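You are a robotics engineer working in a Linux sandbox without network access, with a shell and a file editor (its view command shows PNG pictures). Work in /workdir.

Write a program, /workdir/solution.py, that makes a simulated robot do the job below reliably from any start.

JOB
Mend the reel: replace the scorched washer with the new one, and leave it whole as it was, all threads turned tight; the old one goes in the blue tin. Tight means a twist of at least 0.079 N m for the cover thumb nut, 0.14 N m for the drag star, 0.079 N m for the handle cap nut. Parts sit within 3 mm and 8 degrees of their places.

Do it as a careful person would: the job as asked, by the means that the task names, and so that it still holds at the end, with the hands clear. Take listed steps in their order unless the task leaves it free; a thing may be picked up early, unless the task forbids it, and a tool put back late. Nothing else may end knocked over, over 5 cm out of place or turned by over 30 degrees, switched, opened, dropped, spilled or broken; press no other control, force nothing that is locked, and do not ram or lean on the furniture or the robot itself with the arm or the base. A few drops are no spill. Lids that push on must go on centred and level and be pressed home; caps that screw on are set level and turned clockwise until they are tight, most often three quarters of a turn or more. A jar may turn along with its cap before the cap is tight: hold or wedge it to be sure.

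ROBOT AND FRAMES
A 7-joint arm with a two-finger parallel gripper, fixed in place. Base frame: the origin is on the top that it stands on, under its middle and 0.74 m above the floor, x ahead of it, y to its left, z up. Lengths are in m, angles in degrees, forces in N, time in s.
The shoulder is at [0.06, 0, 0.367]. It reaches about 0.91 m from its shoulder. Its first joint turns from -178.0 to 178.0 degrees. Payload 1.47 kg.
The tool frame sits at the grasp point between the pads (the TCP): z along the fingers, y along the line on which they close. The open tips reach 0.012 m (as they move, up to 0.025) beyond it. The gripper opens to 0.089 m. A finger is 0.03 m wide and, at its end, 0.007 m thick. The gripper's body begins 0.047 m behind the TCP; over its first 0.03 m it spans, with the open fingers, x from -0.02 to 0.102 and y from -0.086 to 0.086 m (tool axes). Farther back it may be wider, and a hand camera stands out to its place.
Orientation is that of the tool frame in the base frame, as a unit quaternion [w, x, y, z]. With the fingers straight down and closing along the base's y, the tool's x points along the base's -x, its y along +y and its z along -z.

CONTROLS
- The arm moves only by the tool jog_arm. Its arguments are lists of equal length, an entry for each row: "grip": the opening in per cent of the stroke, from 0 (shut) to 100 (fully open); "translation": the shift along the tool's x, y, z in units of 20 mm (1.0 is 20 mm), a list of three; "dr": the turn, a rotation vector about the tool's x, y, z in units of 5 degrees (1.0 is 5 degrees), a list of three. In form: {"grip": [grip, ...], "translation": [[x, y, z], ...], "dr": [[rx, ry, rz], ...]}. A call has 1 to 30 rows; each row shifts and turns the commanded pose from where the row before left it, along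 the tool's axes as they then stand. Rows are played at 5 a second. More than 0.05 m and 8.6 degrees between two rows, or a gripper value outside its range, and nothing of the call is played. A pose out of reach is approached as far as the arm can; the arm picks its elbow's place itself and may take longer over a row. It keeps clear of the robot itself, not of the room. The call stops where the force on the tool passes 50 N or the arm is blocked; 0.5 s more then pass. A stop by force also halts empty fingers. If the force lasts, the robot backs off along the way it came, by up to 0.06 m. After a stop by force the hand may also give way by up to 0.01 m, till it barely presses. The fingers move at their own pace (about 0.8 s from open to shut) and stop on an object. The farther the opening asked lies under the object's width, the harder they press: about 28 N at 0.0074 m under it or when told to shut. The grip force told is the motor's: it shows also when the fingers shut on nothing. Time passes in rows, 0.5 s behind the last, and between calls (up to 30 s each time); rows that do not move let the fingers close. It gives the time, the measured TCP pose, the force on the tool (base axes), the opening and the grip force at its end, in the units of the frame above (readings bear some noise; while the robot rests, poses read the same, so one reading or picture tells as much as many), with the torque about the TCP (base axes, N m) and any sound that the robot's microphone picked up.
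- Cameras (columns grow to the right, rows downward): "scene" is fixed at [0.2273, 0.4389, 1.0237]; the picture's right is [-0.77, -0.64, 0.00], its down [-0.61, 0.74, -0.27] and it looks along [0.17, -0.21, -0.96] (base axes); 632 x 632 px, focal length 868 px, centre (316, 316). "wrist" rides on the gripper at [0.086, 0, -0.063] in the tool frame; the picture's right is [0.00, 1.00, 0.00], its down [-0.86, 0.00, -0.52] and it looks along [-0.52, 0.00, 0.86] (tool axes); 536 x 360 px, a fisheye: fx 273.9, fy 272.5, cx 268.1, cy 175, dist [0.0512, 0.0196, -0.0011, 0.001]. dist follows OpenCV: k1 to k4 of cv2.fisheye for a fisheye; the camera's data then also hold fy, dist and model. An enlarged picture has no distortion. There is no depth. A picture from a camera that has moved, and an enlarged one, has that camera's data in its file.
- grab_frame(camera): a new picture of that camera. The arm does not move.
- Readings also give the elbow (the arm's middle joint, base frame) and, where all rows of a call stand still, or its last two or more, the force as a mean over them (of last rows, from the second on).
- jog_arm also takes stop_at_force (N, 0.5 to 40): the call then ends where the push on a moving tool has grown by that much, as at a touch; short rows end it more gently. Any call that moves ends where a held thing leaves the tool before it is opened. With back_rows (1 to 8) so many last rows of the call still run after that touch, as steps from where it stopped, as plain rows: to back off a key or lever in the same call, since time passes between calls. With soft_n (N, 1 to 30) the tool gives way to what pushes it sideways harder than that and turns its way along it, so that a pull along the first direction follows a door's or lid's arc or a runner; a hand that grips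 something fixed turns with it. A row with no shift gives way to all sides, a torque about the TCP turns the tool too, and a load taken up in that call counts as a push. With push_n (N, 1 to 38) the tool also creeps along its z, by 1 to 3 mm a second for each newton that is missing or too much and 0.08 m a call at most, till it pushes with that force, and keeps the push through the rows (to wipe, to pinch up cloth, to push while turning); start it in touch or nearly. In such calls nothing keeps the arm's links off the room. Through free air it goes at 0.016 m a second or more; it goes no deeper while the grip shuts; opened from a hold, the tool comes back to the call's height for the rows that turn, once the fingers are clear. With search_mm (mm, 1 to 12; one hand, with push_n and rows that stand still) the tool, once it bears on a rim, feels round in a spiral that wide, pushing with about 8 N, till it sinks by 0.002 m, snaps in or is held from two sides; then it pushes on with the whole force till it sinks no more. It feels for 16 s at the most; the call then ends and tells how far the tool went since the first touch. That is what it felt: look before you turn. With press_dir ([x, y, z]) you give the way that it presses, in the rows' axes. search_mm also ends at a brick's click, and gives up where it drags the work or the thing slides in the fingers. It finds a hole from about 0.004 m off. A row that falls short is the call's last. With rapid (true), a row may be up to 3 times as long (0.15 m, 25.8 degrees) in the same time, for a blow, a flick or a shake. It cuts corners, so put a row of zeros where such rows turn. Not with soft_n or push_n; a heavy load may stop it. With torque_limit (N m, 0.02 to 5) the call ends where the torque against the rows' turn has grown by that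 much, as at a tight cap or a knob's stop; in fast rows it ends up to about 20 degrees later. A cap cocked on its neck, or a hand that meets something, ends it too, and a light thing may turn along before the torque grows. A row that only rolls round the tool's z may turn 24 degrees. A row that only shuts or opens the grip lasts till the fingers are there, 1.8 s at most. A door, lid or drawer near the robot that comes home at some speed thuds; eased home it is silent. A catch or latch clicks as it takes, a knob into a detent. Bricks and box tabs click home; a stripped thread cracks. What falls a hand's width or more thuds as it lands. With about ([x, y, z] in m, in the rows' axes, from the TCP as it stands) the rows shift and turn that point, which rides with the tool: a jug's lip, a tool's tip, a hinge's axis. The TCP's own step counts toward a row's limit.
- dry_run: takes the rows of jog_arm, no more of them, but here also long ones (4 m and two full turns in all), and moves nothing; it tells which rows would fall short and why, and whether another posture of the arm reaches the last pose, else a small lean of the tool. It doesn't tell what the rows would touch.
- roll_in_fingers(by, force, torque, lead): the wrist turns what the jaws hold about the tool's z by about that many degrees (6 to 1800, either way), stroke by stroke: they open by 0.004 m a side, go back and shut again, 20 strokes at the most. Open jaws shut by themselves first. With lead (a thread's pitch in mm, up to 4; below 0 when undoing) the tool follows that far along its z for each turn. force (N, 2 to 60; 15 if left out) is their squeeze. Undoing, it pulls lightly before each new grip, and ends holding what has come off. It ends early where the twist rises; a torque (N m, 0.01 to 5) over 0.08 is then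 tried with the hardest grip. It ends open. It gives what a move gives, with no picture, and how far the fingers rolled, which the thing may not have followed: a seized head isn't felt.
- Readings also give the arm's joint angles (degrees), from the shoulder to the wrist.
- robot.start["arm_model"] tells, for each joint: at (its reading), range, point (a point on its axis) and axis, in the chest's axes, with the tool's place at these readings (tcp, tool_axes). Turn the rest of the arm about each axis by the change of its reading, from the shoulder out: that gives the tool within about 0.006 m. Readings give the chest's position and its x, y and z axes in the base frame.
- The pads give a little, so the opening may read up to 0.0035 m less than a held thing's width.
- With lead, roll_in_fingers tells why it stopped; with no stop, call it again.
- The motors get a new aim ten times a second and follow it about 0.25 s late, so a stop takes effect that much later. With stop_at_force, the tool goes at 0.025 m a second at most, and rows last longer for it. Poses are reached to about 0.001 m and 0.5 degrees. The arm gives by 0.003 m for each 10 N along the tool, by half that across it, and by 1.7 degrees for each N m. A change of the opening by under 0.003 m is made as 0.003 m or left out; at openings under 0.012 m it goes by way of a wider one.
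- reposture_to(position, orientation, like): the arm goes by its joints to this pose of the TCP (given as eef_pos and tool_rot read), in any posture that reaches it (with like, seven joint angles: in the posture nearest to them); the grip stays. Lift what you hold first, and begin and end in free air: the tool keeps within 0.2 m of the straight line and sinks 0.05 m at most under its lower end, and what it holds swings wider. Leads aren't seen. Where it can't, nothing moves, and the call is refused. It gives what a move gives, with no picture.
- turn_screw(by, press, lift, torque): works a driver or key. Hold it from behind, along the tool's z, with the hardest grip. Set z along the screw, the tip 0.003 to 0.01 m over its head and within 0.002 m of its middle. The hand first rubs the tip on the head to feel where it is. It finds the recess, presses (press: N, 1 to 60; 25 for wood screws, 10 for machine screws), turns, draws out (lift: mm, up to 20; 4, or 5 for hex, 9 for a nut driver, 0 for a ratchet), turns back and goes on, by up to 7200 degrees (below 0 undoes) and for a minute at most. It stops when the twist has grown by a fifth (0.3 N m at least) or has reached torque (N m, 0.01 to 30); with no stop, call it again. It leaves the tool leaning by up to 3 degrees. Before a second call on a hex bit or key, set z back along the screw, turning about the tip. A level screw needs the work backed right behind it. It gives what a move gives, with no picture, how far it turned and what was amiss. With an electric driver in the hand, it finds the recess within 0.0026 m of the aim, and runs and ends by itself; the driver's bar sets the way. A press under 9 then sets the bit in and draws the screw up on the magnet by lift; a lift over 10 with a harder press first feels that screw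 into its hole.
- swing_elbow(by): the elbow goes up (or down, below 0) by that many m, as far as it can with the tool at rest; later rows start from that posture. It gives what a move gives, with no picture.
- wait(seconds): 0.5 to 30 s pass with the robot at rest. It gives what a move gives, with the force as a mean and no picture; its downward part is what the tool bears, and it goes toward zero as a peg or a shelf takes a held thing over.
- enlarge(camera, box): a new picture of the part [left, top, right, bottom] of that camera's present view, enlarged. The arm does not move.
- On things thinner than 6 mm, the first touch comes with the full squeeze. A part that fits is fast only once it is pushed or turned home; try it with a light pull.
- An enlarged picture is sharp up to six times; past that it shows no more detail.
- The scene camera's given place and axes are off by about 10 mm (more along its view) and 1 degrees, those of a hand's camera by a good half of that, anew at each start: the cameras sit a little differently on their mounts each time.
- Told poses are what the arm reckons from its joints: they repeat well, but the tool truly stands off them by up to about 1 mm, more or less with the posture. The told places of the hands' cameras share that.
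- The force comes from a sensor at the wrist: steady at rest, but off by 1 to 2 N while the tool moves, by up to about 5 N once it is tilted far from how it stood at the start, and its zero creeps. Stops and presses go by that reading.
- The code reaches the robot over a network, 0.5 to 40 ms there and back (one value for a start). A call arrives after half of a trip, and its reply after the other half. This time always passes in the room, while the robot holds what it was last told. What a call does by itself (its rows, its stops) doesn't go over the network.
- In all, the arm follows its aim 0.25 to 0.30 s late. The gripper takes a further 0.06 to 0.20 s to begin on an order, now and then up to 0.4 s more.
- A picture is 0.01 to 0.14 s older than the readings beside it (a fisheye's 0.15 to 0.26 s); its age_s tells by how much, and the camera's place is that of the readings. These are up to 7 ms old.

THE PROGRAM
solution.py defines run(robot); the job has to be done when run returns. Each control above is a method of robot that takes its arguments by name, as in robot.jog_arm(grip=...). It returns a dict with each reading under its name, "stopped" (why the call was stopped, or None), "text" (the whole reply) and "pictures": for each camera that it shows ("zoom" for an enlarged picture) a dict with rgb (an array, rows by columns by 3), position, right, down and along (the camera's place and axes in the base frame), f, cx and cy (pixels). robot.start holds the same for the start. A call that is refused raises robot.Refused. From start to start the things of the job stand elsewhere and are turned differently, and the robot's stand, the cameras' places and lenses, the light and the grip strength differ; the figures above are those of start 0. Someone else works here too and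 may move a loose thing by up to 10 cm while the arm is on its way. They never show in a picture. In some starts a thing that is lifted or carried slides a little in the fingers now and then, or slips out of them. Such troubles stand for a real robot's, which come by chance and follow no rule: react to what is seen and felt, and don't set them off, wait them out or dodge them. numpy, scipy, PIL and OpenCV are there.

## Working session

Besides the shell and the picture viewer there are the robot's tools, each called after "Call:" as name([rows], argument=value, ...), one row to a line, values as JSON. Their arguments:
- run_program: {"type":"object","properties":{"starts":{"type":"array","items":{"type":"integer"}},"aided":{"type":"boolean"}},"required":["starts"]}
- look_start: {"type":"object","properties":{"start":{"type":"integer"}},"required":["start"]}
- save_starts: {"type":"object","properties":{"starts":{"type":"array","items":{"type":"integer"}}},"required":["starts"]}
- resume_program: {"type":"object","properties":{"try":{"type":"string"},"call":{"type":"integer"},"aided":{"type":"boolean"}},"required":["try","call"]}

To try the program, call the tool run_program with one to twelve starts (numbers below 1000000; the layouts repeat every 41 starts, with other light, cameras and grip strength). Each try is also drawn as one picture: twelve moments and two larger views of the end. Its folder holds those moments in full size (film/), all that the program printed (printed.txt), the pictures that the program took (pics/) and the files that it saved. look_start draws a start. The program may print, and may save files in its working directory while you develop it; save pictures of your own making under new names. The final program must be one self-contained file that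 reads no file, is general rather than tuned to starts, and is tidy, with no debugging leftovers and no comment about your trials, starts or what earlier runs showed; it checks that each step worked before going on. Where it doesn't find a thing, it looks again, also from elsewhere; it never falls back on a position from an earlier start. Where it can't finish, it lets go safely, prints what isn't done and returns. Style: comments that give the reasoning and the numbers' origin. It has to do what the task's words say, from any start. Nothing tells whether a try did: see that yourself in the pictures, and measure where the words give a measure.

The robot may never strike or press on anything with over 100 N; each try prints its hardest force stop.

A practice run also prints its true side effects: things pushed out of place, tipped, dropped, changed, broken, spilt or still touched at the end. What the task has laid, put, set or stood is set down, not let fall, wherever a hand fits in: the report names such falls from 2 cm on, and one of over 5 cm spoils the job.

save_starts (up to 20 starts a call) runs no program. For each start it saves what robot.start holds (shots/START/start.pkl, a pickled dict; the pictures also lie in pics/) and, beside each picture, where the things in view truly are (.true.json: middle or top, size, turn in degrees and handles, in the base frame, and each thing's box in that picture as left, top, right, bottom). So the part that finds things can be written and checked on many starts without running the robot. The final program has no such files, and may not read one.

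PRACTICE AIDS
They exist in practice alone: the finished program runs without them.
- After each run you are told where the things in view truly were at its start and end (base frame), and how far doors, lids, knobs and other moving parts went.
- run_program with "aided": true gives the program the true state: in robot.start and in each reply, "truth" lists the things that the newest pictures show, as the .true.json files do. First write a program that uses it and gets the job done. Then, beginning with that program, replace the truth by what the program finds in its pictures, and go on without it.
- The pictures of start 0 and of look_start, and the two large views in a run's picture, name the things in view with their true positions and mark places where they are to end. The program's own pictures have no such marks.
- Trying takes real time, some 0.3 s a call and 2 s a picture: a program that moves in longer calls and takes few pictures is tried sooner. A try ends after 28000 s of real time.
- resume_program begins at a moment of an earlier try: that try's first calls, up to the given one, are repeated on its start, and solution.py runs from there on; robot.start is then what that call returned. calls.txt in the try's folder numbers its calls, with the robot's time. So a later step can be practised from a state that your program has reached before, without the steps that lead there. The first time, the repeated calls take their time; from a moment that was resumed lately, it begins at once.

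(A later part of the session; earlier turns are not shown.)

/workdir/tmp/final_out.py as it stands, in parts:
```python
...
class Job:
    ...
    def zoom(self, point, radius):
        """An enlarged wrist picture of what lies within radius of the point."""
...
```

```bash
cd /workdir; echo "--- 85"; sed -n 1,30p runs/049_start85/log.txt | cut -c1-130; echo "--- 84"; grep -n "DROP" -A60 runs/049_start84/log.txt | grep -v "    lie\|colour" | cut -c1-170 | head -50
```

```text
--- 85
== 0 find the reel
guess 0.47 [  0.54   -0.084  -0.012 224.   ]
calib view 0.41 [-16.059   9.71   -4.245  -5.625]
calib view 0.39 [-15.653   9.952  -4.765  -3.511]
calib view 0.45 [-15.195   4.914  -3.599  -5.518]
calib view 0.34 [-23.49   12.178  -5.042  -6.216]
calib view 0.38 [-26.911   7.551  -5.186  -4.865]
mount [-4.528 -5.387 -6.844] [-0.792  0.289  0.427] reel [   0.56    -0.074    0.    -141.354] error 0.19
[saved s1 at call 12]
== 1 find the new washer and the tin
seek tin 0.65 [  0.164  -0.263   0.    144.   ]
  pinpoint 0.59 0.33 [ 2.19   5.255  0.    -3.669]
seek tin 0.49 [  0.236   0.03    0.018 136.   ]
  pinpoint 0.34 0.38 [-2.801 -5.992  0.    -2.597]
seek tin 0.47 [  0.279  -0.147   0.018 140.   ]
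  pinpoint 0.46 0.49 [-5.393 -5.246  0.     1.427]
seek tin 0.55 [  0.286  -0.156   0.018 140.   ]
  pinpoint 0.23 0.28 [ 4.911 -5.573  0.     1.355]
seek tin 0.52 [ 0.299 -0.013  0.018 44.   ]
  pinpoint 0.24 0.31 [-6.067 -0.067  0.     1.772]
seek tin 0.43 [  0.252   0.011   0.018 132.   ]
  pinpoint 0.16 0.19 [ -5.651  -1.408   0.    -12.244]
seek tin 0.58 [  0.164  -0.263   0.    144.   ]
  pinpoint 0.58 0.44 [ 2.515  5.613  0.    -2.682]
seek tin 0.53 [  0.252   0.045   0.018 136.   ]
  pinpoint 0.35 0.37 [-0.122 -5.769  0.     1.29 ]
seek tin 0.50 [  0.285  -0.14    0.018 140.   ]
  pinpoint 0.45 0.49 [-6.286  3.428  0.     1.416]
seek tin 0.57 [  0.165  -0.264   0.    148.   ]
  pinpoint 0.59 0.35 [ 4.812  4.247  0.    -5.979]
--- 84
353:  !! DROP handle at [ 0.036 -0.149  0.16  -0.238] c=618 t=1267 p=(30.4,-150.2) tip=162.0 e=(0.0,0.0,0.0) yaw=-2.3 w=0.0 F=(0.4,0.2,0.0) Tz=-0.03 heard: thud | stopped
354-[saved drop618 at call 618]
355-  !! TROUBLE the handle slipped out of the fingers c=619 t=1268 p=(30.2,-150.0) tip=161.0 e=(-0.2,0.2,-0.1) yaw=-2.3 w=22.7 F=(0.2,0.3,-0.2) Tz=-0.02 
356-[saved c619 at call 619]
357-reel 0.74 [-0.079 -0.09   0.    -0.011]
358-  pinpoint 0.76 0.88 [0.582 0.362 0.    0.   ]
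359-  comb handle 0,-2 0.67 [  52.845 -197.011   18.   ]
364-  sure 0.00
365-  comb handle 0,-2 0.50 [ -54.855 -176.95    18.   ]
370-  sure 0.00
371-  comb handle 1,-2 0.67 [  54.074 -197.916   18.   ]
376-  sure 0.00
377-  comb handle 1,-2 0.44 [ 159.827 -172.094    0.   ]
382-  sure 0.00
383-  comb handle 1,-1 0.46 [  89.925 -161.814   18.   ]
394-  sure 0.95
395-  comb handle 0,-3 0.49 [ -17.914 -232.079    0.   ]
400-  sure 0.00
401-  comb handle 0,-3 0.32 [ -69.811 -261.947    0.   ]
406-  sure 0.00
407-  comb handle -1,-2 0.49 [ -36.142 -182.051    0.   ]
412-  sure 0.00
413-  comb handle -1,-2 0.36 [-135.875 -173.967   18.   ]
```

```bash
cd /workdir; grep -A60 "^== 16" runs/049_start92/log.txt | cut -c1-150 | head -48
```

```text
== 16 put on the handle
reel 0.70 [ 0.108 -0.046  0.     0.005]
  pinpoint 0.76 0.88 [-0.246 -0.107  0.     0.   ]
  pinpoint 0.92 0.95 [ 0.032  0.076  0.    -0.008]
  between 0.87 [ 0.02   0.028  0.     0.045 -0.204] | [-0.161  0.023 -0.132]
  grasp c=630 t=1296 p=(31.4,-155.4) tip=18.9 e=(0.3,-0.1,-0.1) yaw=-1.9 w=14.8 F=(0.5,-0.2,0.5) Tz=0.01 
  between 0.79 [ 0.124 -1.06   0.     0.309 -0.259] | [-0.338 -1.089 -0.408]
  over c=633 t=1302 p=(26.9,-1.3) foot=156.1 e=(-0.4,-0.1,0.1) yaw=0.2 w=14.8 F=(0.7,0.1,-0.3) Tz=0.01 
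  down c=634 t=1306 p=(27.3,-1.2) foot=143.2 e=(-0.0,-0.0,0.0) yaw=0.2 w=14.8 F=(0.5,0.3,0.4) Tz=0.01 
  down c=635 t=1307 p=(27.1,-1.3) foot=143.4 e=(-0.2,-0.2,0.0) yaw=0.2 w=14.8 F=(0.9,0.2,0.7) Tz=0.01 
  between 0.63 [ 0.086 -1.014  0.     0.475  1.327] | [ 0.607 -1.1   -0.71 ]
  down c=639 t=1312 p=(26.9,-1.1) foot=143.3 e=(-0.4,-0.0,0.0) yaw=-0.2 w=14.8 F=(0.9,0.5,0.4) Tz=0.01 
  down c=642 t=1315 p=(26.6,-1.7) foot=143.6 e=(0.1,0.0,-0.0) yaw=-0.2 w=14.8 F=(1.3,0.7,0.4) Tz=0.01 
  down c=645 t=1321 p=(27.3,-1.1) foot=137.7 e=(-0.7,-0.7,0.0) yaw=-0.2 w=14.8 F=(0.3,-0.0,0.8) Tz=0.01 
reel 0.67 [-0.335 -0.357  0.    -0.226]
  pinpoint 0.90 0.88 [ 0.009 -0.751  0.     0.225]
  on reel 0.83 0.55 [0.001 0.    0.227 0.254]
[saved s17 at call 653]
== 17 put on the handle cap nut
reel 0.65 [0.115 0.263 0.    0.019]
  pinpoint 0.74 0.86 [ 0.007 -0.68   0.     0.   ]
  pinpoint 0.77 0.96 [-0.17  -0.025  0.     0.   ]
  between 0.89 [ 0.293 -0.287  0.     0.     0.376] | [ 0.062 -0.34  -0.399]
  grasp c=664 t=1344 p=(88.2,-123.4) tip=20.8 e=(0.3,-0.1,-0.2) yaw=36.7 w=15.1 F=(0.9,-0.5,0.7) Tz=0.01 
  between 0.93 [ 0.214 -1.076  0.     0.    -0.504] | [-0.292 -1.083 -0.395]
  over c=667 t=1349 p=(30.8,0.7) foot=155.4 e=(-0.3,-0.5,-0.6) yaw=36.7 w=15.1 F=(0.3,0.1,0.1) Tz=0.01 
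  down c=668 t=1353 p=(31.1,0.7) foot=147.0 e=(-0.0,-0.5,0.0) yaw=36.7 w=15.1 F=(0.9,0.7,0.6) Tz=0.01 
  started c=672 t=1360 p=(30.3,-3.2) foot=146.0 e=(-0.1,-0.3,0.4) yaw=-35.7 w=15.1 F=(1.9,-0.4,1.1) Tz=0.0 
  pull 0.001 1.9
  pull 0.002 4.5
  do 0.60 False c=677 t=1368 p=(30.3,-2.9) foot=146.2 e=(-0.1,-0.0,0.8) yaw=-35.7 w=15.1 F=(2.0,0.5,0.8) Tz=0.01 
  do 0.80 False c=679 t=1373 p=(30.3,-2.7) foot=146.6 e=(-0.1,0.3,1.4) yaw=-35.8 w=15.1 F=(2.3,0.8,3.3) Tz=0.0 
  do 1.00 False c=681 t=1377 p=(30.2,-2.7) foot=145.4 e=(-0.1,0.1,0.4) yaw=-35.3 w=15.1 F=(1.9,0.4,0.6) Tz=-0.01 
  do 1.20 False c=683 t=1381 p=(29.9,-2.4) foot=145.4 e=(-0.5,0.5,0.6) yaw=-35.7 w=15.1 F=(1.8,1.7,0.5) Tz=-0.01 
  do 1.40 False c=685 t=1385 p=(30.4,-2.8) foot=144.9 e=(0.0,0.1,0.3) yaw=-35.7 w=15.1 F=(1.3,0.2,0.7) Tz=-0.01 
  do 1.60 False c=687 t=1389 p=(29.9,-2.4) foot=144.1 e=(-0.4,0.5,-0.3) yaw=-35.8 w=15.1 F=(-0.8,1.9,0.4) Tz=0.0 
  do 1.80 False c=689 t=1393 p=(30.5,-2.9) foot=144.3 e=(0.2,0.0,0.1) yaw=-35.8 w=15.1 F=(2.3,0.1,0.6) Tz=-0.01 
  do 2.00 False c=691 t=1398 p=(30.5,-2.6) foot=144.0 e=(0.2,0.3,-0.0) yaw=-35.7 w=15.1 F=(1.8,-0.2,0.2) Tz=0.0 
  do 2.20 False c=693 t=1402 p=(30.3,-3.2) foot=143.7 e=(-0.0,-0.2,-0.1) yaw=-35.7 w=15.1 F=(2.7,0.6,0.9) Tz=0.01 
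  do 2.40 False c=695 t=1406 p=(30.3,-3.2) foot=143.5 e=(-0.0,-0.2,-0.1) yaw=-35.3 w=15.1 F=(2.0,-0.1,0.6) Tz=0.01 
  do 2.60 False c=697 t=1410 p=(30.6,-3.1) foot=143.4 e=(0.2,-0.2,-0.0) yaw=-35.5 w=15.1 F=(2.6,0.4,-0.1) Tz=0.01 
  do 2.80 False c=699 t=1414 p=(30.0,-2.7) foot=142.8 e=(-0.3,0.2,-0.4) yaw=-35.8 w=15.1 F=(1.0,1.5,0.5) Tz=0.01 
  do 3.00 False c=701 t=1418 p=(30.7,-3.2) foot=143.3 e=(0.3,-0.4,0.3) yaw=-35.5 w=15.1 F=(3.6,-1.1,1.6) Tz=0.01 
  do 3.20 False c=703 t=1422 p=(30.2,-2.9) foot=143.2 e=(-0.2,0.1,0.4) yaw=-35.7 w=15.1 F=(1.8,0.0,0.6) Tz=0.0 
  do 3.40 False c=705 t=1426 p=(30.1,-3.0) foot=142.4 e=(-0.3,-0.1,-0.2) yaw=-35.8 w=15.1 F=(1.3,0.2,0.3) Tz=0.01 
  do 3.60 False c=707 t=1430 p=(30.2,-3.2) foot=142.6 e=(-0.1,-0.2,0.2) yaw=-35.6 w=15.1 F=(1.8,-1.3,0.2) Tz=0.0 
  do 3.80 False c=709 t=1434 p=(30.2,-3.0) foot=142.6 e=(-0.1,-0.1,0.4) yaw=-35.7 w=15.1 F=(2.3,-0.1,1.0) Tz=0.0 
  do 4.00 False c=711 t=1438 p=(30.3,-3.2) foot=142.1 e=(-0.1,-0.3,0.1) yaw=-35.5 w=15.1 F=(2.0,-0.2,0.8) Tz=-0.01 
```

```bash
cd /workdir; tail -24 runs/049_start92/log.txt | cut -c1-150; echo; for s in 82 83 86 87 88 89 90 91 92 93; do echo "-- $s: reel turns (deg) by step"; python3 - <<EOF
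import re
step=None; tot=0; out=[]
for l in open('/workdir/runs/049_start$s/log.txt'):
    if l.startswith('=='): 
        if step is not None: out.append(f"{step}:{tot:.0f}")
        step=l.split()[1]
    m=re.match(r'reel (\S+) \[(.*)\]',l)
    if m and float(m.group(1))>0.35: tot+=float(m.group(2).split()[3])
out.append(f"end:{tot:.0f}"); print(' '.join(out))
EOF
done; ls runs/049_start85/pics | head -12
```

```text
  do 3.80 False c=709 t=1434 p=(30.2,-3.0) foot=142.6 e=(-0.1,-0.1,0.4) yaw=-35.7 w=15.1 F=(2.3,-0.1,1.0) Tz=0.0 
  do 4.00 False c=711 t=1438 p=(30.3,-3.2) foot=142.1 e=(-0.1,-0.3,0.1) yaw=-35.5 w=15.1 F=(2.0,-0.2,0.8) Tz=-0.01 
  do 4.20 False c=713 t=1442 p=(29.8,-3.1) foot=141.8 e=(-0.5,-0.1,-0.0) yaw=-35.7 w=15.1 F=(0.9,-0.5,0.3) Tz=0.0 
  do 4.40 False c=715 t=1446 p=(30.5,-3.3) foot=141.9 e=(0.1,-0.4,0.3) yaw=-35.7 w=15.1 F=(3.7,-2.0,1.5) Tz=0.01 
  do 4.60 False c=717 t=1451 p=(30.5,-3.5) foot=141.7 e=(0.2,-0.6,0.3) yaw=-35.7 w=15.1 F=(0.8,-1.0,0.0) Tz=0.03 
  do 4.80 False c=719 t=1455 p=(30.3,-3.4) foot=141.2 e=(-0.1,-0.5,-0.0) yaw=-35.8 w=15.1 F=(4.4,-2.6,1.6) Tz=0.0 
  do 5.00 False c=721 t=1459 p=(30.5,-3.6) foot=141.3 e=(0.1,-0.7,0.3) yaw=-35.9 w=15.1 F=(4.0,-1.5,1.6) Tz=0.01 
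  do 5.20 False c=723 t=1465 p=(29.8,-3.1) foot=141.0 e=(-0.5,-0.2,0.2) yaw=-35.7 w=15.1 F=(0.3,-0.4,0.9) Tz=0.01 
  do 5.40 False c=725 t=1472 p=(30.0,-3.3) foot=141.0 e=(-0.3,-0.4,0.4) yaw=-35.3 w=15.1 F=(0.4,-0.9,0.7) Tz=0.03 
  do 5.58 True c=727 t=1477 p=(30.8,-3.0) foot=141.2 e=(0.0,0.0,0.0) yaw=-28.4 w=15.1 F=(1.3,-0.8,0.1) Tz=0.02 
  do 5.70 False c=729 t=1483 p=(30.5,-3.4) foot=141.2 e=(0.1,-0.6,0.1) yaw=-35.7 w=15.1 F=(2.3,-2.1,1.8) Tz=0.04 
  do 5.88 True c=731 t=1489 p=(30.5,-3.2) foot=141.1 e=(0.0,0.0,0.0) yaw=-29.7 w=15.1 F=(0.1,-1.8,1.0) Tz=0.02 
  do 5.98 True c=733 t=1495 p=(31.2,-3.3) foot=141.2 e=(0.0,0.0,0.0) yaw=-29.9 w=15.1 F=(1.3,-0.3,0.7) Tz=0.01 
  do 6.06 True c=735 t=1501 p=(31.1,-2.8) foot=141.3 e=(0.0,0.0,0.0) yaw=-22.4 w=15.1 F=(0.8,-0.7,0.8) Tz=0.0 
  do 6.06 True c=737 t=1505 p=(31.0,0.1) foot=141.3 e=(0.0,0.0,0.0) yaw=13.3 w=15.1 F=(0.2,-0.9,0.6) Tz=-0.04 
reel 0.54 [-0.337 -0.074  0.    -1.149]
  pinpoint 0.71 0.86 [0.049 0.309 0.    0.   ]
  on reel 0.65 0.85 [-0.337  0.22   0.073  0.   ]
[saved s18 at call 745]
== 18 make sure that the scorched washer is in the tin
  pinpoint 0.93 0.71 [-0.312 -0.014  0.     0.076]
  pinpoint 0.92 0.82 [-0.93   1.253  0.     0.   ]
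[saved s19 at call 750]
DONE

-- 82: reel turns (deg) by step
0:0 1:0 2:0 3:-0 4:-0 5:2 6:2 7:1 8:2 9:2 10:2 11:2 12:2 13:1 14:1 15:-10 16:-10 17:-9 end:-9
-- 83: reel turns (deg) by step
0:0 1:0 2:0 3:-0 4:-0 5:4 6:4 7:4 8:3 9:3 10:3 11:3 12:2 13:2 14:1 15:1 16:2 17:2 end:2
-- 86: reel turns (deg) by step
0:0 1:0 2:0 3:-0 4:1 5:-0 6:0 7:0 8:3 9:3 10:3 11:2 12:3 13:4 14:4 15:-3 16:-3 17:-4 end:-4
-- 87: reel turns (deg) by step
0:0 1:0 2:0 3:0 4:0 5:3 6:3 7:2 8:3 9:3 10:3 11:3 12:3 13:3 14:3 15:-0 16:-0 17:-0 end:-0
-- 88: reel turns (deg) by step
0:0 1:0 2:-0 3:-1 4:-1 5:0 6:0 7:1 8:0 9:1 10:0 11:1 12:-4 13:-5 14:-5 15:-9 16:-9 17:-10 end:-10
-- 89: reel turns (deg) by step
0:0 1:0 2:-0 3:-0 4:0 5:1 6:1 7:0 8:1 9:2 10:2 11:2 12:0 13:0 14:0 15:-2 16:-3 17:-4 end:-4
-- 90: reel turns (deg) by step
0:0 1:0 2:0 3:-0 4:2 5:2 6:2 7:2 8:4 9:4 10:4 11:4 12:4 13:4 14:4 15:-2 16:-2 17:-1 end:-1
-- 91: reel turns (deg) by step
0:0 1:0 2:0 3:0 4:0 5:4 6:4 7:4 8:4 9:4 10:4 11:4 12:4 13:3 14:3 15:-2 16:-2 17:-2 end:-2
-- 92: reel turns (deg) by step
0:0 1:0 2:0 3:0 4:1 5:5 6:5 7:4 8:4 9:4 10:4 11:4 12:2 13:2 14:2 15:2 16:2 17:1 end:1
-- 93: reel turns (deg) by step
0:0 1:0 2:-0 3:-1 4:-1 5:-0 6:-0 7:-0 8:0 9:1 10:0 11:1 12:1 13:0 14:0 15:-14 16:-14 17:-13 end:-13
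000_scene.json
000_scene.png
000_wrist.json
000_wrist.png
003_wrist.json
003_wrist.png
006_zoom.json
006_zoom.png
009_zoom.json
009_zoom.png
011_zoom.json
011_zoom.png
```

```bash
cd /workdir; for s in 82 83 86 87 88 89 90 91 92 93; do echo "-- $s: $(grep -A70 '^== 17' runs/049_start$s/log.txt | grep '  do ' | tail -6 | awk '{printf "%s %s %s | ",$2,$3,$9}')"; done; for s in 82 88 93 86; do grep -A40 "^== 15" runs/049_start$s/log.txt | grep "  do \|^reel" | tail -5 | cut -c1-140; done; python3 - <<'EOF'
import cv2,glob,numpy as np
fs=sorted(glob.glob('/workdir/runs/049_start92/pics/*zoom.png'),key=lambda f:int(f.split('/')[-1].split('_')[0]))
print([f.split('/')[-1] for f in fs[-8:]])
a=[cv2.resize(cv2.imread(f),(420,420)) for f in fs[-5:-2]]
g=sorted(glob.glob('/workdir/runs/049_start85/pics/*.png'))
b=[cv2.resize(cv2.imread(f),(420,420)) for f in (g[0],g[2],g[3])]
cv2.imwrite('/workdir/tmp/a.png',np.vstack([np.hstack(a),np.hstack(b)]))
EOF
```

```text
-- 82: 5.40 False yaw=-35.8 | 5.60 False yaw=-35.7 | 5.80 False yaw=-36.0 | 6.00 False yaw=-35.8 | 6.05 True yaw=19.0 | 6.05 True yaw=17.4 | 
-- 83: 5.40 False yaw=-36.1 | 5.60 False yaw=-36.0 | 5.80 False yaw=-36.0 | 6.00 False yaw=-35.9 | 6.05 True yaw=17.3 | 6.05 True yaw=16.8 | 
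-- 86: 5.40 False yaw=-36.1 | 5.60 False yaw=-36.0 | 5.80 False yaw=-36.0 | 6.00 False yaw=-36.2 | 6.04 True yaw=22.1 | 6.04 True yaw=21.0 | 
-- 87: 5.40 False yaw=-36.1 | 5.60 False yaw=-36.1 | 5.80 False yaw=-36.0 | 6.00 False yaw=-36.0 | 6.05 True yaw=18.6 | 6.05 True yaw=18.1 | 
-- 88: 5.40 False yaw=-35.8 | 5.60 False yaw=-35.8 | 5.80 False yaw=-36.1 | 6.00 False yaw=-35.8 | 6.06 True yaw=14.9 | 6.06 True yaw=14.0 | 
-- 89: 5.40 False yaw=-36.1 | 5.60 False yaw=-36.1 | 5.80 False yaw=-35.9 | 6.00 False yaw=-35.9 | 6.05 True yaw=19.8 | 6.05 True yaw=18.5 | 
-- 90: 5.40 False yaw=-35.5 | 5.60 False yaw=-35.4 | 5.80 False yaw=-35.7 | 6.00 False yaw=-35.4 | 6.05 True yaw=19.4 | 6.05 True yaw=18.0 | 
-- 91: 5.40 False yaw=-35.8 | 5.60 False yaw=-35.6 | 5.80 False yaw=-35.8 | 6.00 False yaw=-35.5 | 6.07 True yaw=10.1 | 6.08 True yaw=8.7 | 
-- 92: 5.58 True yaw=-28.4 | 5.70 False yaw=-35.7 | 5.88 True yaw=-29.7 | 5.98 True yaw=-29.9 | 6.06 True yaw=-22.4 | 6.06 True yaw=13.3 | 
-- 93: 5.40 False yaw=-35.8 | 5.60 False yaw=-35.5 | 5.80 False yaw=-36.0 | 6.00 False yaw=-35.7 | 6.07 True yaw=9.9 | 6.08 True yaw=8.7 | 
  do 6.03 True c=571 t=1201 p=(26.8,-4.5) foot=123.5 e=(0.0,0.0,0.0) yaw=109.6 w=50.0 F=(1.9,-2.0,0.1) Tz=-0.02 
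  do 6.03 True c=573 t=1204 p=(25.3,-0.7) foot=124.3 e=(0.0,0.0,0.0) yaw=108.2 w=50.0 F=(-0.7,-1.4,0.5) Tz=-0.13 
reel 0.85 [  0.375   0.578   0.    -11.304]
reel 0.85 [0.128 0.159 0.    0.015]
reel 0.65 [-0.047 -0.202  0.     0.111]
  do 6.00 True c=593 t=1233 p=(27.5,-0.5) foot=123.3 e=(0.0,0.0,0.0) yaw=-58.6 w=49.9 F=(0.3,-0.8,-0.3) Tz=-0.11 
  do 6.01 True c=595 t=1238 p=(26.9,-1.2) foot=123.3 e=(0.0,0.0,0.0) yaw=56.7 w=49.9 F=(1.0,-0.1,-0.5) Tz=-0.02 
reel 0.61 [-0.464  0.345  0.    -4.03 ]
reel 0.61 [ 0.346  0.135  0.    -0.091]
reel 0.67 [-0.709  0.123  0.     0.307]
  do 6.03 True c=616 t=1267 p=(26.4,-2.1) foot=123.8 e=(0.0,0.0,0.0) yaw=108.5 w=49.9 F=(1.7,-0.0,1.0) Tz=-0.07 
  do 6.04 True c=618 t=1270 p=(25.4,-1.0) foot=124.2 e=(0.0,0.0,0.0) yaw=105.4 w=49.9 F=(0.3,-0.0,0.1) Tz=-0.12 
reel 0.69 [  0.281   0.822   0.    -14.212]
reel 0.72 [-0.448  0.079  0.    -0.217]
reel 0.61 [0.434 0.905 0.    0.646]
reel 0.70 [ 0.307  0.214  0.    -0.006]
reel 0.70 [-0.074 -0.317  0.    -0.034]
['719_zoom.png', '722_zoom.png', '725_zoom.png', '803_zoom.png', '805_zoom.png', '807_zoom.png', '809_zoom.png', '812_zoom.png']
```

View /workdir/tmp/a.png

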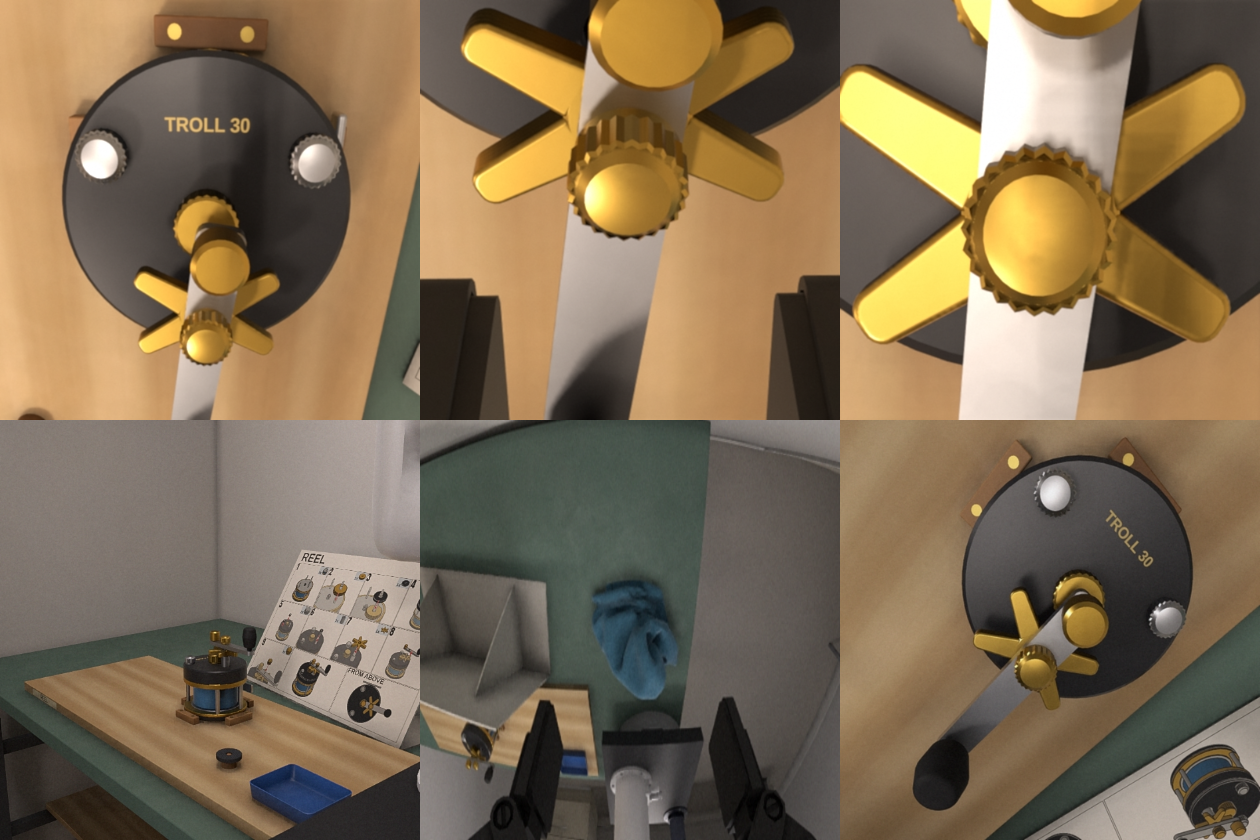

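```bash
cd /workdir; sed -n 359,394p runs/049_start84/log.txt | cut -c1-120; grep -n "FOUND\|way \|TROUBLE\|fetch" runs/049_start84/log.txt | cut -c1-150 | sed -n 1,16p; python3 - <<'EOF'
import cv2,glob,numpy as np
fs=sorted(glob.glob('/workdir/runs/049_start84/pics/*zoom.png'),key=lambda f:int(f.split('/')[-1].split('_')[0]))
n=[int(f.split('/')[-1].split('_')[0]) for f in fs]
print([k for k in n if 660<k<730])
EOF
grep -h "calib view" runs/04[139]_start*/log.txt runs/029_start*/log.txt | awk '{print ($4 ~ /^0\./)? $4 : $3}' | sort | uniq -c | head -30 | tr '\n' ';'; grep -h "^guess" runs/04[139]_start*/log.txt | awk '{print $2}' | sort | tr '\n' ' '
```

```text
  comb handle 0,-2 0.67 [  52.845 -197.011   18.   ]
    lie 0.69 0.77 2.06 tilt 90 gap 14.7
    lie 0.42 0.23 1.42 tilt 1 gap -35.2
    lie 0.39 0.20 1.32 tilt 81 gap 28.6
    lie 0.25 0.24 1.30 tilt 81 gap 9.4
  sure 0.00
  comb handle 0,-2 0.50 [ -54.855 -176.95    18.   ]
    lie 0.43 0.36 1.52 tilt 84 gap -3.2
    lie 0.38 0.19 1.35 tilt 2 gap 22.5
    lie 0.18 0.22 1.30 tilt 83 gap -1.9
    lie 0.17 0.17 1.18 tilt 81 gap 17.7
  sure 0.00
  comb handle 1,-2 0.67 [  54.074 -197.916   18.   ]
    lie 0.68 0.78 2.06 tilt 90 gap 14.5
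    lie 0.41 0.24 1.43 tilt 2 gap -35.0
    lie 0.40 0.18 1.31 tilt 83 gap 28.6
    lie 0.27 0.27 1.33 tilt 82 gap 9.5
  sure 0.00
  comb handle 1,-2 0.44 [ 159.827 -172.094    0.   ]
    lie 0.39 0.31 1.43 tilt 84 gap -31.1
    lie 0.32 0.17 1.31 tilt 3 gap -21.9
    lie 0.14 0.16 1.21 tilt 84 gap -2.0
    lie 0.13 0.15 1.14 tilt 80 gap -19.0
  sure 0.00
  comb handle 1,-1 0.46 [  89.925 -161.814   18.   ]
    lie 0.37 0.48 1.66 tilt 86 gap -0.6
      colour 0.44
    lie 0.24 0.25 1.34 tilt 0 gap -4.2
    lie 0.18 0.18 1.18 tilt 80 gap 9.1
    lie 0.14 0.20 1.23 tilt 81 gap -2.2
    lie 0.47 0.48 1.72 tilt 81 gap -0.1
      colour 0.42
    lie 0.35 0.23 1.41 tilt 1 gap -27.3
    lie 0.26 0.22 1.29 tilt 81 gap -4.1
    lie 0.23 0.21 1.23 tilt 80 gap -4.8
  sure 0.95
355:  !! TROUBLE the handle slipped out of the fingers c=619 t=1268 p=(30.2,-150.0) tip=161.0 e=(-0.2,0.2,-0.1) yaw=-2.3 w=22.7 F=(0.2,0.3,-0.2) Tz=-0
557:FOUND handle c=882 [  57.221 -160.088   28.92 ] tilt 81 base [ 0.416 -0.296  0.029]
559:  way 26 [ 94.109 -39.089 -20.193] span 0.0224 release 40
560:  fetch c=889 t=1996 p=(101.2,-159.4) tip=27.8 e=(0.4,-0.7,-0.7) yaw=94.3 w=0.0 F=(0.4,0.3,0.0) Tz=-0.05 
561:  !! TROUBLE the fingers did not close on the handle c=890 t=1997 p=(101.6,-159.2) tip=27.5 e=(0.7,-0.5,-0.3) yaw=94.3 w=30.0 F=(0.2,0.4,0.1) Tz=-
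763:FOUND handle c=1157 [  61.169 -160.828   29.209] tilt 82 base [ 0.413 -0.292  0.029]
765:  way 27 [-94.278  15.814  16.526] span 0.0224 release -64
766:  fetch c=1164 t=2713 p=(103.4,-167.8) tip=28.4 e=(-0.5,-0.6,0.2) yaw=-94.3 w=0.0 F=(0.2,0.1,-0.7) Tz=-0.03 
767:  !! TROUBLE the fingers did not close on the handle c=1165 t=2715 p=(103.4,-167.8) tip=27.7 e=(-0.5,-0.6,0.2) yaw=-94.3 w=30.0 F=(0.3,-0.0,-0.5) 
981:FOUND handle c=1443 [  60.045 -160.067   31.089] tilt 75 base [ 0.414 -0.294  0.031]
983:  way 52 [ 68.859 -23.594  14.697] span 0.0224 release 44
984:  fetch c=1450 t=3426 p=(90.2,-164.9) tip=30.3 e=(-0.8,-0.6,0.3) yaw=69.1 w=0.0 F=(0.7,-0.4,-0.3) Tz=-0.06 
985:  !! TROUBLE the fingers did not close on the handle c=1451 t=3427 p=(90.2,-164.9) tip=29.5 e=(-0.8,-0.6,0.2) yaw=69.1 w=30.0 F=(0.8,-0.1,-0.1) Tz
1193:FOUND handle c=1722 [  59.92  -161.573   29.034] tilt 82 base [ 0.415 -0.293  0.029]
1195:  way 126 [ 94.377 -39.609 -20.483] span 0.0224 release 40
1196:  fetch c=1729 t=4137 p=(104.1,-159.9) tip=28.3 e=(-0.5,-0.3,-0.2) yaw=94.7 w=0.0 F=(0.4,-0.1,0.1) Tz=-0.07 
[661, 663, 665, 667, 669, 672, 675, 681, 683, 687, 689, 691, 693, 696, 698, 700, 702, 704, 706, 708, 710, 712, 714, 716, 718, 720, 723, 725, 727, 729]
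      1 0.34;      1 0.38;      1 0.39;      1 0.41;      1 0.45;      1 0.57;      1 0.59;      1 0.60;      2 0.61;      1 0.62;      2 0.63;      1 0.64;      2 0.65;      2 0.66;      2 0.67;      3 0.68;      8 0.69;      2 0.70;      5 0.71;      2 0.72;      4 0.73;      6 0.74;      2 0.75;      7 0.76;      9 0.77;      5 0.78;      5 0.79;      6 0.80;      4 0.81;      6 0.82;0.47 0.56 0.57 0.57 0.57 0.58 0.66 0.66 0.66 0.67 0.67 0.67 0.67 0.68 0.68 0.68 0.69 0.69 0.69 0.70 0.70 0.70 0.70 0.70 0.70 0.70 0.70 0.70 0.70 0.70 0.70 0.71 0.71 0.72 
```

```bash
cd /workdir && ls dev/parts && wc -l dev/parts/* && cat dev/parts/00_head* dev/parts/10_arm*
```

```text
00_head.py
10_arm.py
20_see.py
30_shapes.py
40_job.py
50_find.py
60_hold.py
65_fallen.py
68_whole.py
70_run.py
    30 dev/parts/00_head.py
   169 dev/parts/10_arm.py
   288 dev/parts/20_see.py
   258 dev/parts/30_shapes.py
   270 dev/parts/40_job.py
   115 dev/parts/50_find.py
   425 dev/parts/60_hold.py
   300 dev/parts/65_fallen.py
    46 dev/parts/68_whole.py
    18 dev/parts/70_run.py
  1919 total
"""Mends the reel: takes it apart down to the drag washer, swaps that, and builds it up again.

The order is the leaflet's. The handle cap nut, the handle, the drag star, the sleeve, the two thumb
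nuts and the cover come off and are laid on the board; the scorched washer goes into the tin; the
new washer and the other parts go on, last off first.

All places come from the wrist camera: the parts' outlines are fitted to the edges in enlarged
pictures. The camera's mounting error is worked out first, on the reel itself. The last millimetres
are felt, by stops at a force or a twist. After each step the camera checks the result, and a part
that has slipped or was moved is searched for, stood up and taken again.

The hand's sizes and the arm's limits and delays are those of the robot's description. The sizes of
the reel, its parts, the board and the tin are measured on their pictures. Lengths are in m and
angles in degrees, but shapes are written in mm.
"""

import re
import time
from collections import namedtuple
from functools import lru_cache
from itertools import product

import cv2
import numpy as np
from scipy.fft import fft2, ifft2, next_fast_len
from scipy.optimize import least_squares
from scipy.spatial import ConvexHull
from scipy.spatial.transform import Rotation


# ----------------------------------------------------------------------------------------------
# Moving the arm
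# ----------------------------------------------------------------------------------------------

def about_z(deg):
    c, s = np.cos(np.radians(deg)), np.sin(np.radians(deg))
    return np.array([[c, -s, 0], [s, c, 0], [0, 0, 1.0]])


def fingers_down(yaw, pitch=0.0, roll=0.0):
    """Tool axes with the fingers down and the tool's x, the camera's side, at yaw; pitch lowers that side."""
    return Rotation.from_euler("ZYX", [yaw, pitch, roll + 180], degrees=True).as_matrix()


# With the fingers straight down the arm reaches from NEAR to FAR, measured from its first joint.
# Any nearer, the elbow is folded to its stop and the wrist meets the shoulder.
PIVOT, NEAR, FAR = np.array([0.06, 0]), 0.275, 0.69


def radius_of(pos):
    return np.linalg.norm(np.asarray(pos)[..., :2] - PIVOT, axis=-1)


def bearing_of(pos):
    return np.degrees(np.arctan2(pos[1] - PIVOT[1], pos[0] - PIVOT[0]))


def yaw_of(rot):
    return np.degrees(np.arctan2(rot[1, 0], rot[0, 0]))


def wrap(deg, period=360):
    return (deg + period / 2) % period - period / 2


def tip_reach(width):
    """How far the finger tips stand beyond the TCP: they swing on arcs as the jaws close."""
    return float(np.interp(width, [0, .018, .036, .0527, .0887], [.0245, .0256, .025, .0228, .0125]))


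Row = namedtuple("Row", "shift turn opening pos rot yaw")


class Arm:
    """jog_arm takes steps only, so this keeps book of the commanded pose and steers it to goals."""

    STROKE = 0.0888      # opening at grip 100
    GRAIN = 0.005        # rows are played to this many units (0.1 mm, 0.025 degrees)

    def __init__(self, robot):
        self.robot = robot
        self.now = robot.start
        self.pos, self.rot = self.measured()
        self.yaw = yaw_of(self.rot)      # counted on past 180 degrees, as the wrist has end stops
        self.opening = self.now["width"]
        self.near, self.tilt = NEAR, (0, 0)

    def axes(self, pos, yaw, tilt=None):
        """Close to the robot the hand leans, so that the wrist, 0.25 m behind the TCP, stays out."""
        tilt = self.tilt if tilt is None else tilt
        x, y = (pos[:2] - PIVOT) / radius_of(pos)
        lean = 0.0 if any(tilt) else max(0.0, self.near - radius_of(pos)) / 0.25
        return Rotation.from_rotvec([-y * lean, x * lean, 0]).as_matrix() @ fingers_down(yaw, *tilt)

    def measured(self):
        w, x, y, z = self.now["tool_rot"]
        return np.array(self.now["eef_pos"], float), Rotation.from_quat([x, y, z, w]).as_matrix()

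    @property
    def width(self):
        return self.now["width"]

    @property
    def force(self):
        return np.array(self.now["ft_force"], float)

    @property
    def crooked(self):
        """Near a joint's stop the arm helps out by rolling its links, and afterwards it stays that way."""
        return max(abs(self.now["joint angles"][joint]) for joint in (2, 4)) > 40

    def call(self, name, **args):
        reply = getattr(self.robot, name)(**args)
        if "eef_pos" in reply:
            self.now = reply
        return reply

    def _rows(self, goals, step):
        """Rows through the goals (position, yaw, opening), and the pose that each row leaves.

        Each row is rounded as the robot will play it and the next makes up for that, so that
        many small rows don't drift."""
        pos, rot, yaw, rows = self.pos, self.rot, self.yaw, []
        for goal, goal_yaw, opening in goals:
            way, angle = np.linalg.norm(goal - pos), abs(goal_yaw - yaw)
            tilt = np.degrees(np.arccos(min(1.0, rot[:, 2] @ self.axes(goal, goal_yaw)[:, 2])))
            # A row that only rolls may turn 24 degrees, any other 8.6: here 6 in yaw and 6 in tilt.
            rolls = np.hypot(*rot[:2, 2]) < 4e-4 and tilt < 0.05 and way < 0.0018 * np.ceil(angle / 23.5)
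            count = int(np.ceil(max(1, way / step - 1e-6, angle / (23.5 if rolls else 6), tilt / 5)))
            for aim, yaw in zip(np.linspace(pos, goal, count + 1)[1:], np.linspace(yaw, goal_yaw, count + 1)[1:]):
                shift = rot.T @ (aim - pos) / 0.02
                turn = np.degrees(Rotation.from_matrix(rot.T @ self.axes(aim, yaw)).as_rotvec()) / 5
                turn = turn * [0, 0, 1] if rolls else turn / max(1, np.linalg.norm(turn) / 1.7)
                shift, turn = (np.round(v / self.GRAIN) * self.GRAIN for v in (shift, turn))
                pos = pos + rot @ shift * 0.02
                rot = rot @ Rotation.from_rotvec(np.radians(turn * 5)).as_matrix()
                rows.append(Row(shift, turn, opening, pos, rot, yaw))
        return rows

    def follow(self, goals, step=0.03, **options):
        """Plays the rows; returns why the robot stopped short, or None."""
        rows = self._rows(goals, step)
        for first in range(0, len(rows), 30):
            part = rows[first:first + 30]
            reply = self.call("jog_arm", grip=[min(100.0, 100 * row.opening / self.STROKE) for row in part],
                              translation=[row.shift.tolist() for row in part],
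                              dr=[row.turn.tolist() for row in part], **options)
            if reply["stopped"]:
                self._after_stop(part, reply["stopped"])
                return reply["stopped"]
            self.opening, self.pos, self.rot, self.yaw = part[-1][2:]
            if np.linalg.norm(self.measured()[0] - self.pos) > 0.008:
                self._after_stop(part, "")
                return "the pose is out of reach"
        return None

    def _after_stop(self, rows, why):
        """After a stop that was asked for the command stays on its line, else it is the true pose."""
        pos, rot = self.measured()
        number = re.search(r"row (\d+)", why)
        index = min(int(number.group(1)), len(rows)) - 1 if number else len(rows) - 1
        row, start = rows[index], rows[index - 1].pos if index else self.pos
        self.opening, self.yaw = row.opening, row.yaw + wrap(yaw_of(rot) - row.yaw)
        if "row's line" not in why:
            self.pos, self.rot = pos, rot
            return
        line = row.pos - start
        self.pos = start + line * ((pos - start) @ line) / (line @ line) if line @ line > 1e-7 else start
        if np.abs(row.turn).max() < 0.02:
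            self.yaw = row.yaw
        self.rot = about_z(self.yaw - row.yaw) @ row.rot

    def move(self, pos=None, yaw=None, opening=None, dz=0.0, step=0.03, **options):
        pos = (self.pos if pos is None else np.array(pos, float)) + [0, 0, dz]
        goal = (pos, self.yaw if yaw is None else yaw, self.opening if opening is None else opening)
        return self.follow([goal], step, **options)

    def reaches(self, pos, yaw, tilt=(0, 0)):
        """Asks whether the hand can go over that pose, tilt there and come down, with 5 mm to spare."""
        # The wrist rolls 175 degrees either way from the arm's bearing; tilting uses up some of that.
        if abs(yaw - bearing_of(pos)) > 145:
            return False
        at, rot, shifts, turns = self.pos, self.rot, [], []
        over = np.r_[pos[:2], pos[2] + 0.12]
        for aim, axes in (((at + over) / 2, fingers_down((self.yaw + yaw) / 2)), (over, self.axes(over, yaw, (0, 0))),
                          (over, self.axes(over, yaw, tilt)), (pos - [0, 0, 0.005], self.axes(pos, yaw, tilt))):
            shifts.append((rot.T @ (aim - at) / 0.02).tolist())
            turns.append((np.degrees(Rotation.from_matrix(rot.T @ axes).as_rotvec()) / 5).tolist())
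            at, rot = aim, axes
        return not self.robot.dry_run(grip=[60] * 4, translation=shifts, dr=turns).get("would fall short")

    def reposture(self, pos, yaw):
        """Goes by the joints, into the plain posture: elbow up, wrist in the middle of its range."""
        x, y, z, w = Rotation.from_matrix(fingers_down(yaw)).as_quat()
        reply = self.call("reposture_to", position=[float(v) for v in pos], orientation=[w, x, y, z],
                          like=[float(yaw), 0, 0, 110, 0, 70, 0])
        self.pos, self.rot = self.measured() if reply["stopped"] else (np.array(pos, float), fingers_down(yaw))
        self.yaw, self.tilt = yaw + wrap(yaw_of(self.rot) - yaw), (0, 0)
        return reply["stopped"]
```

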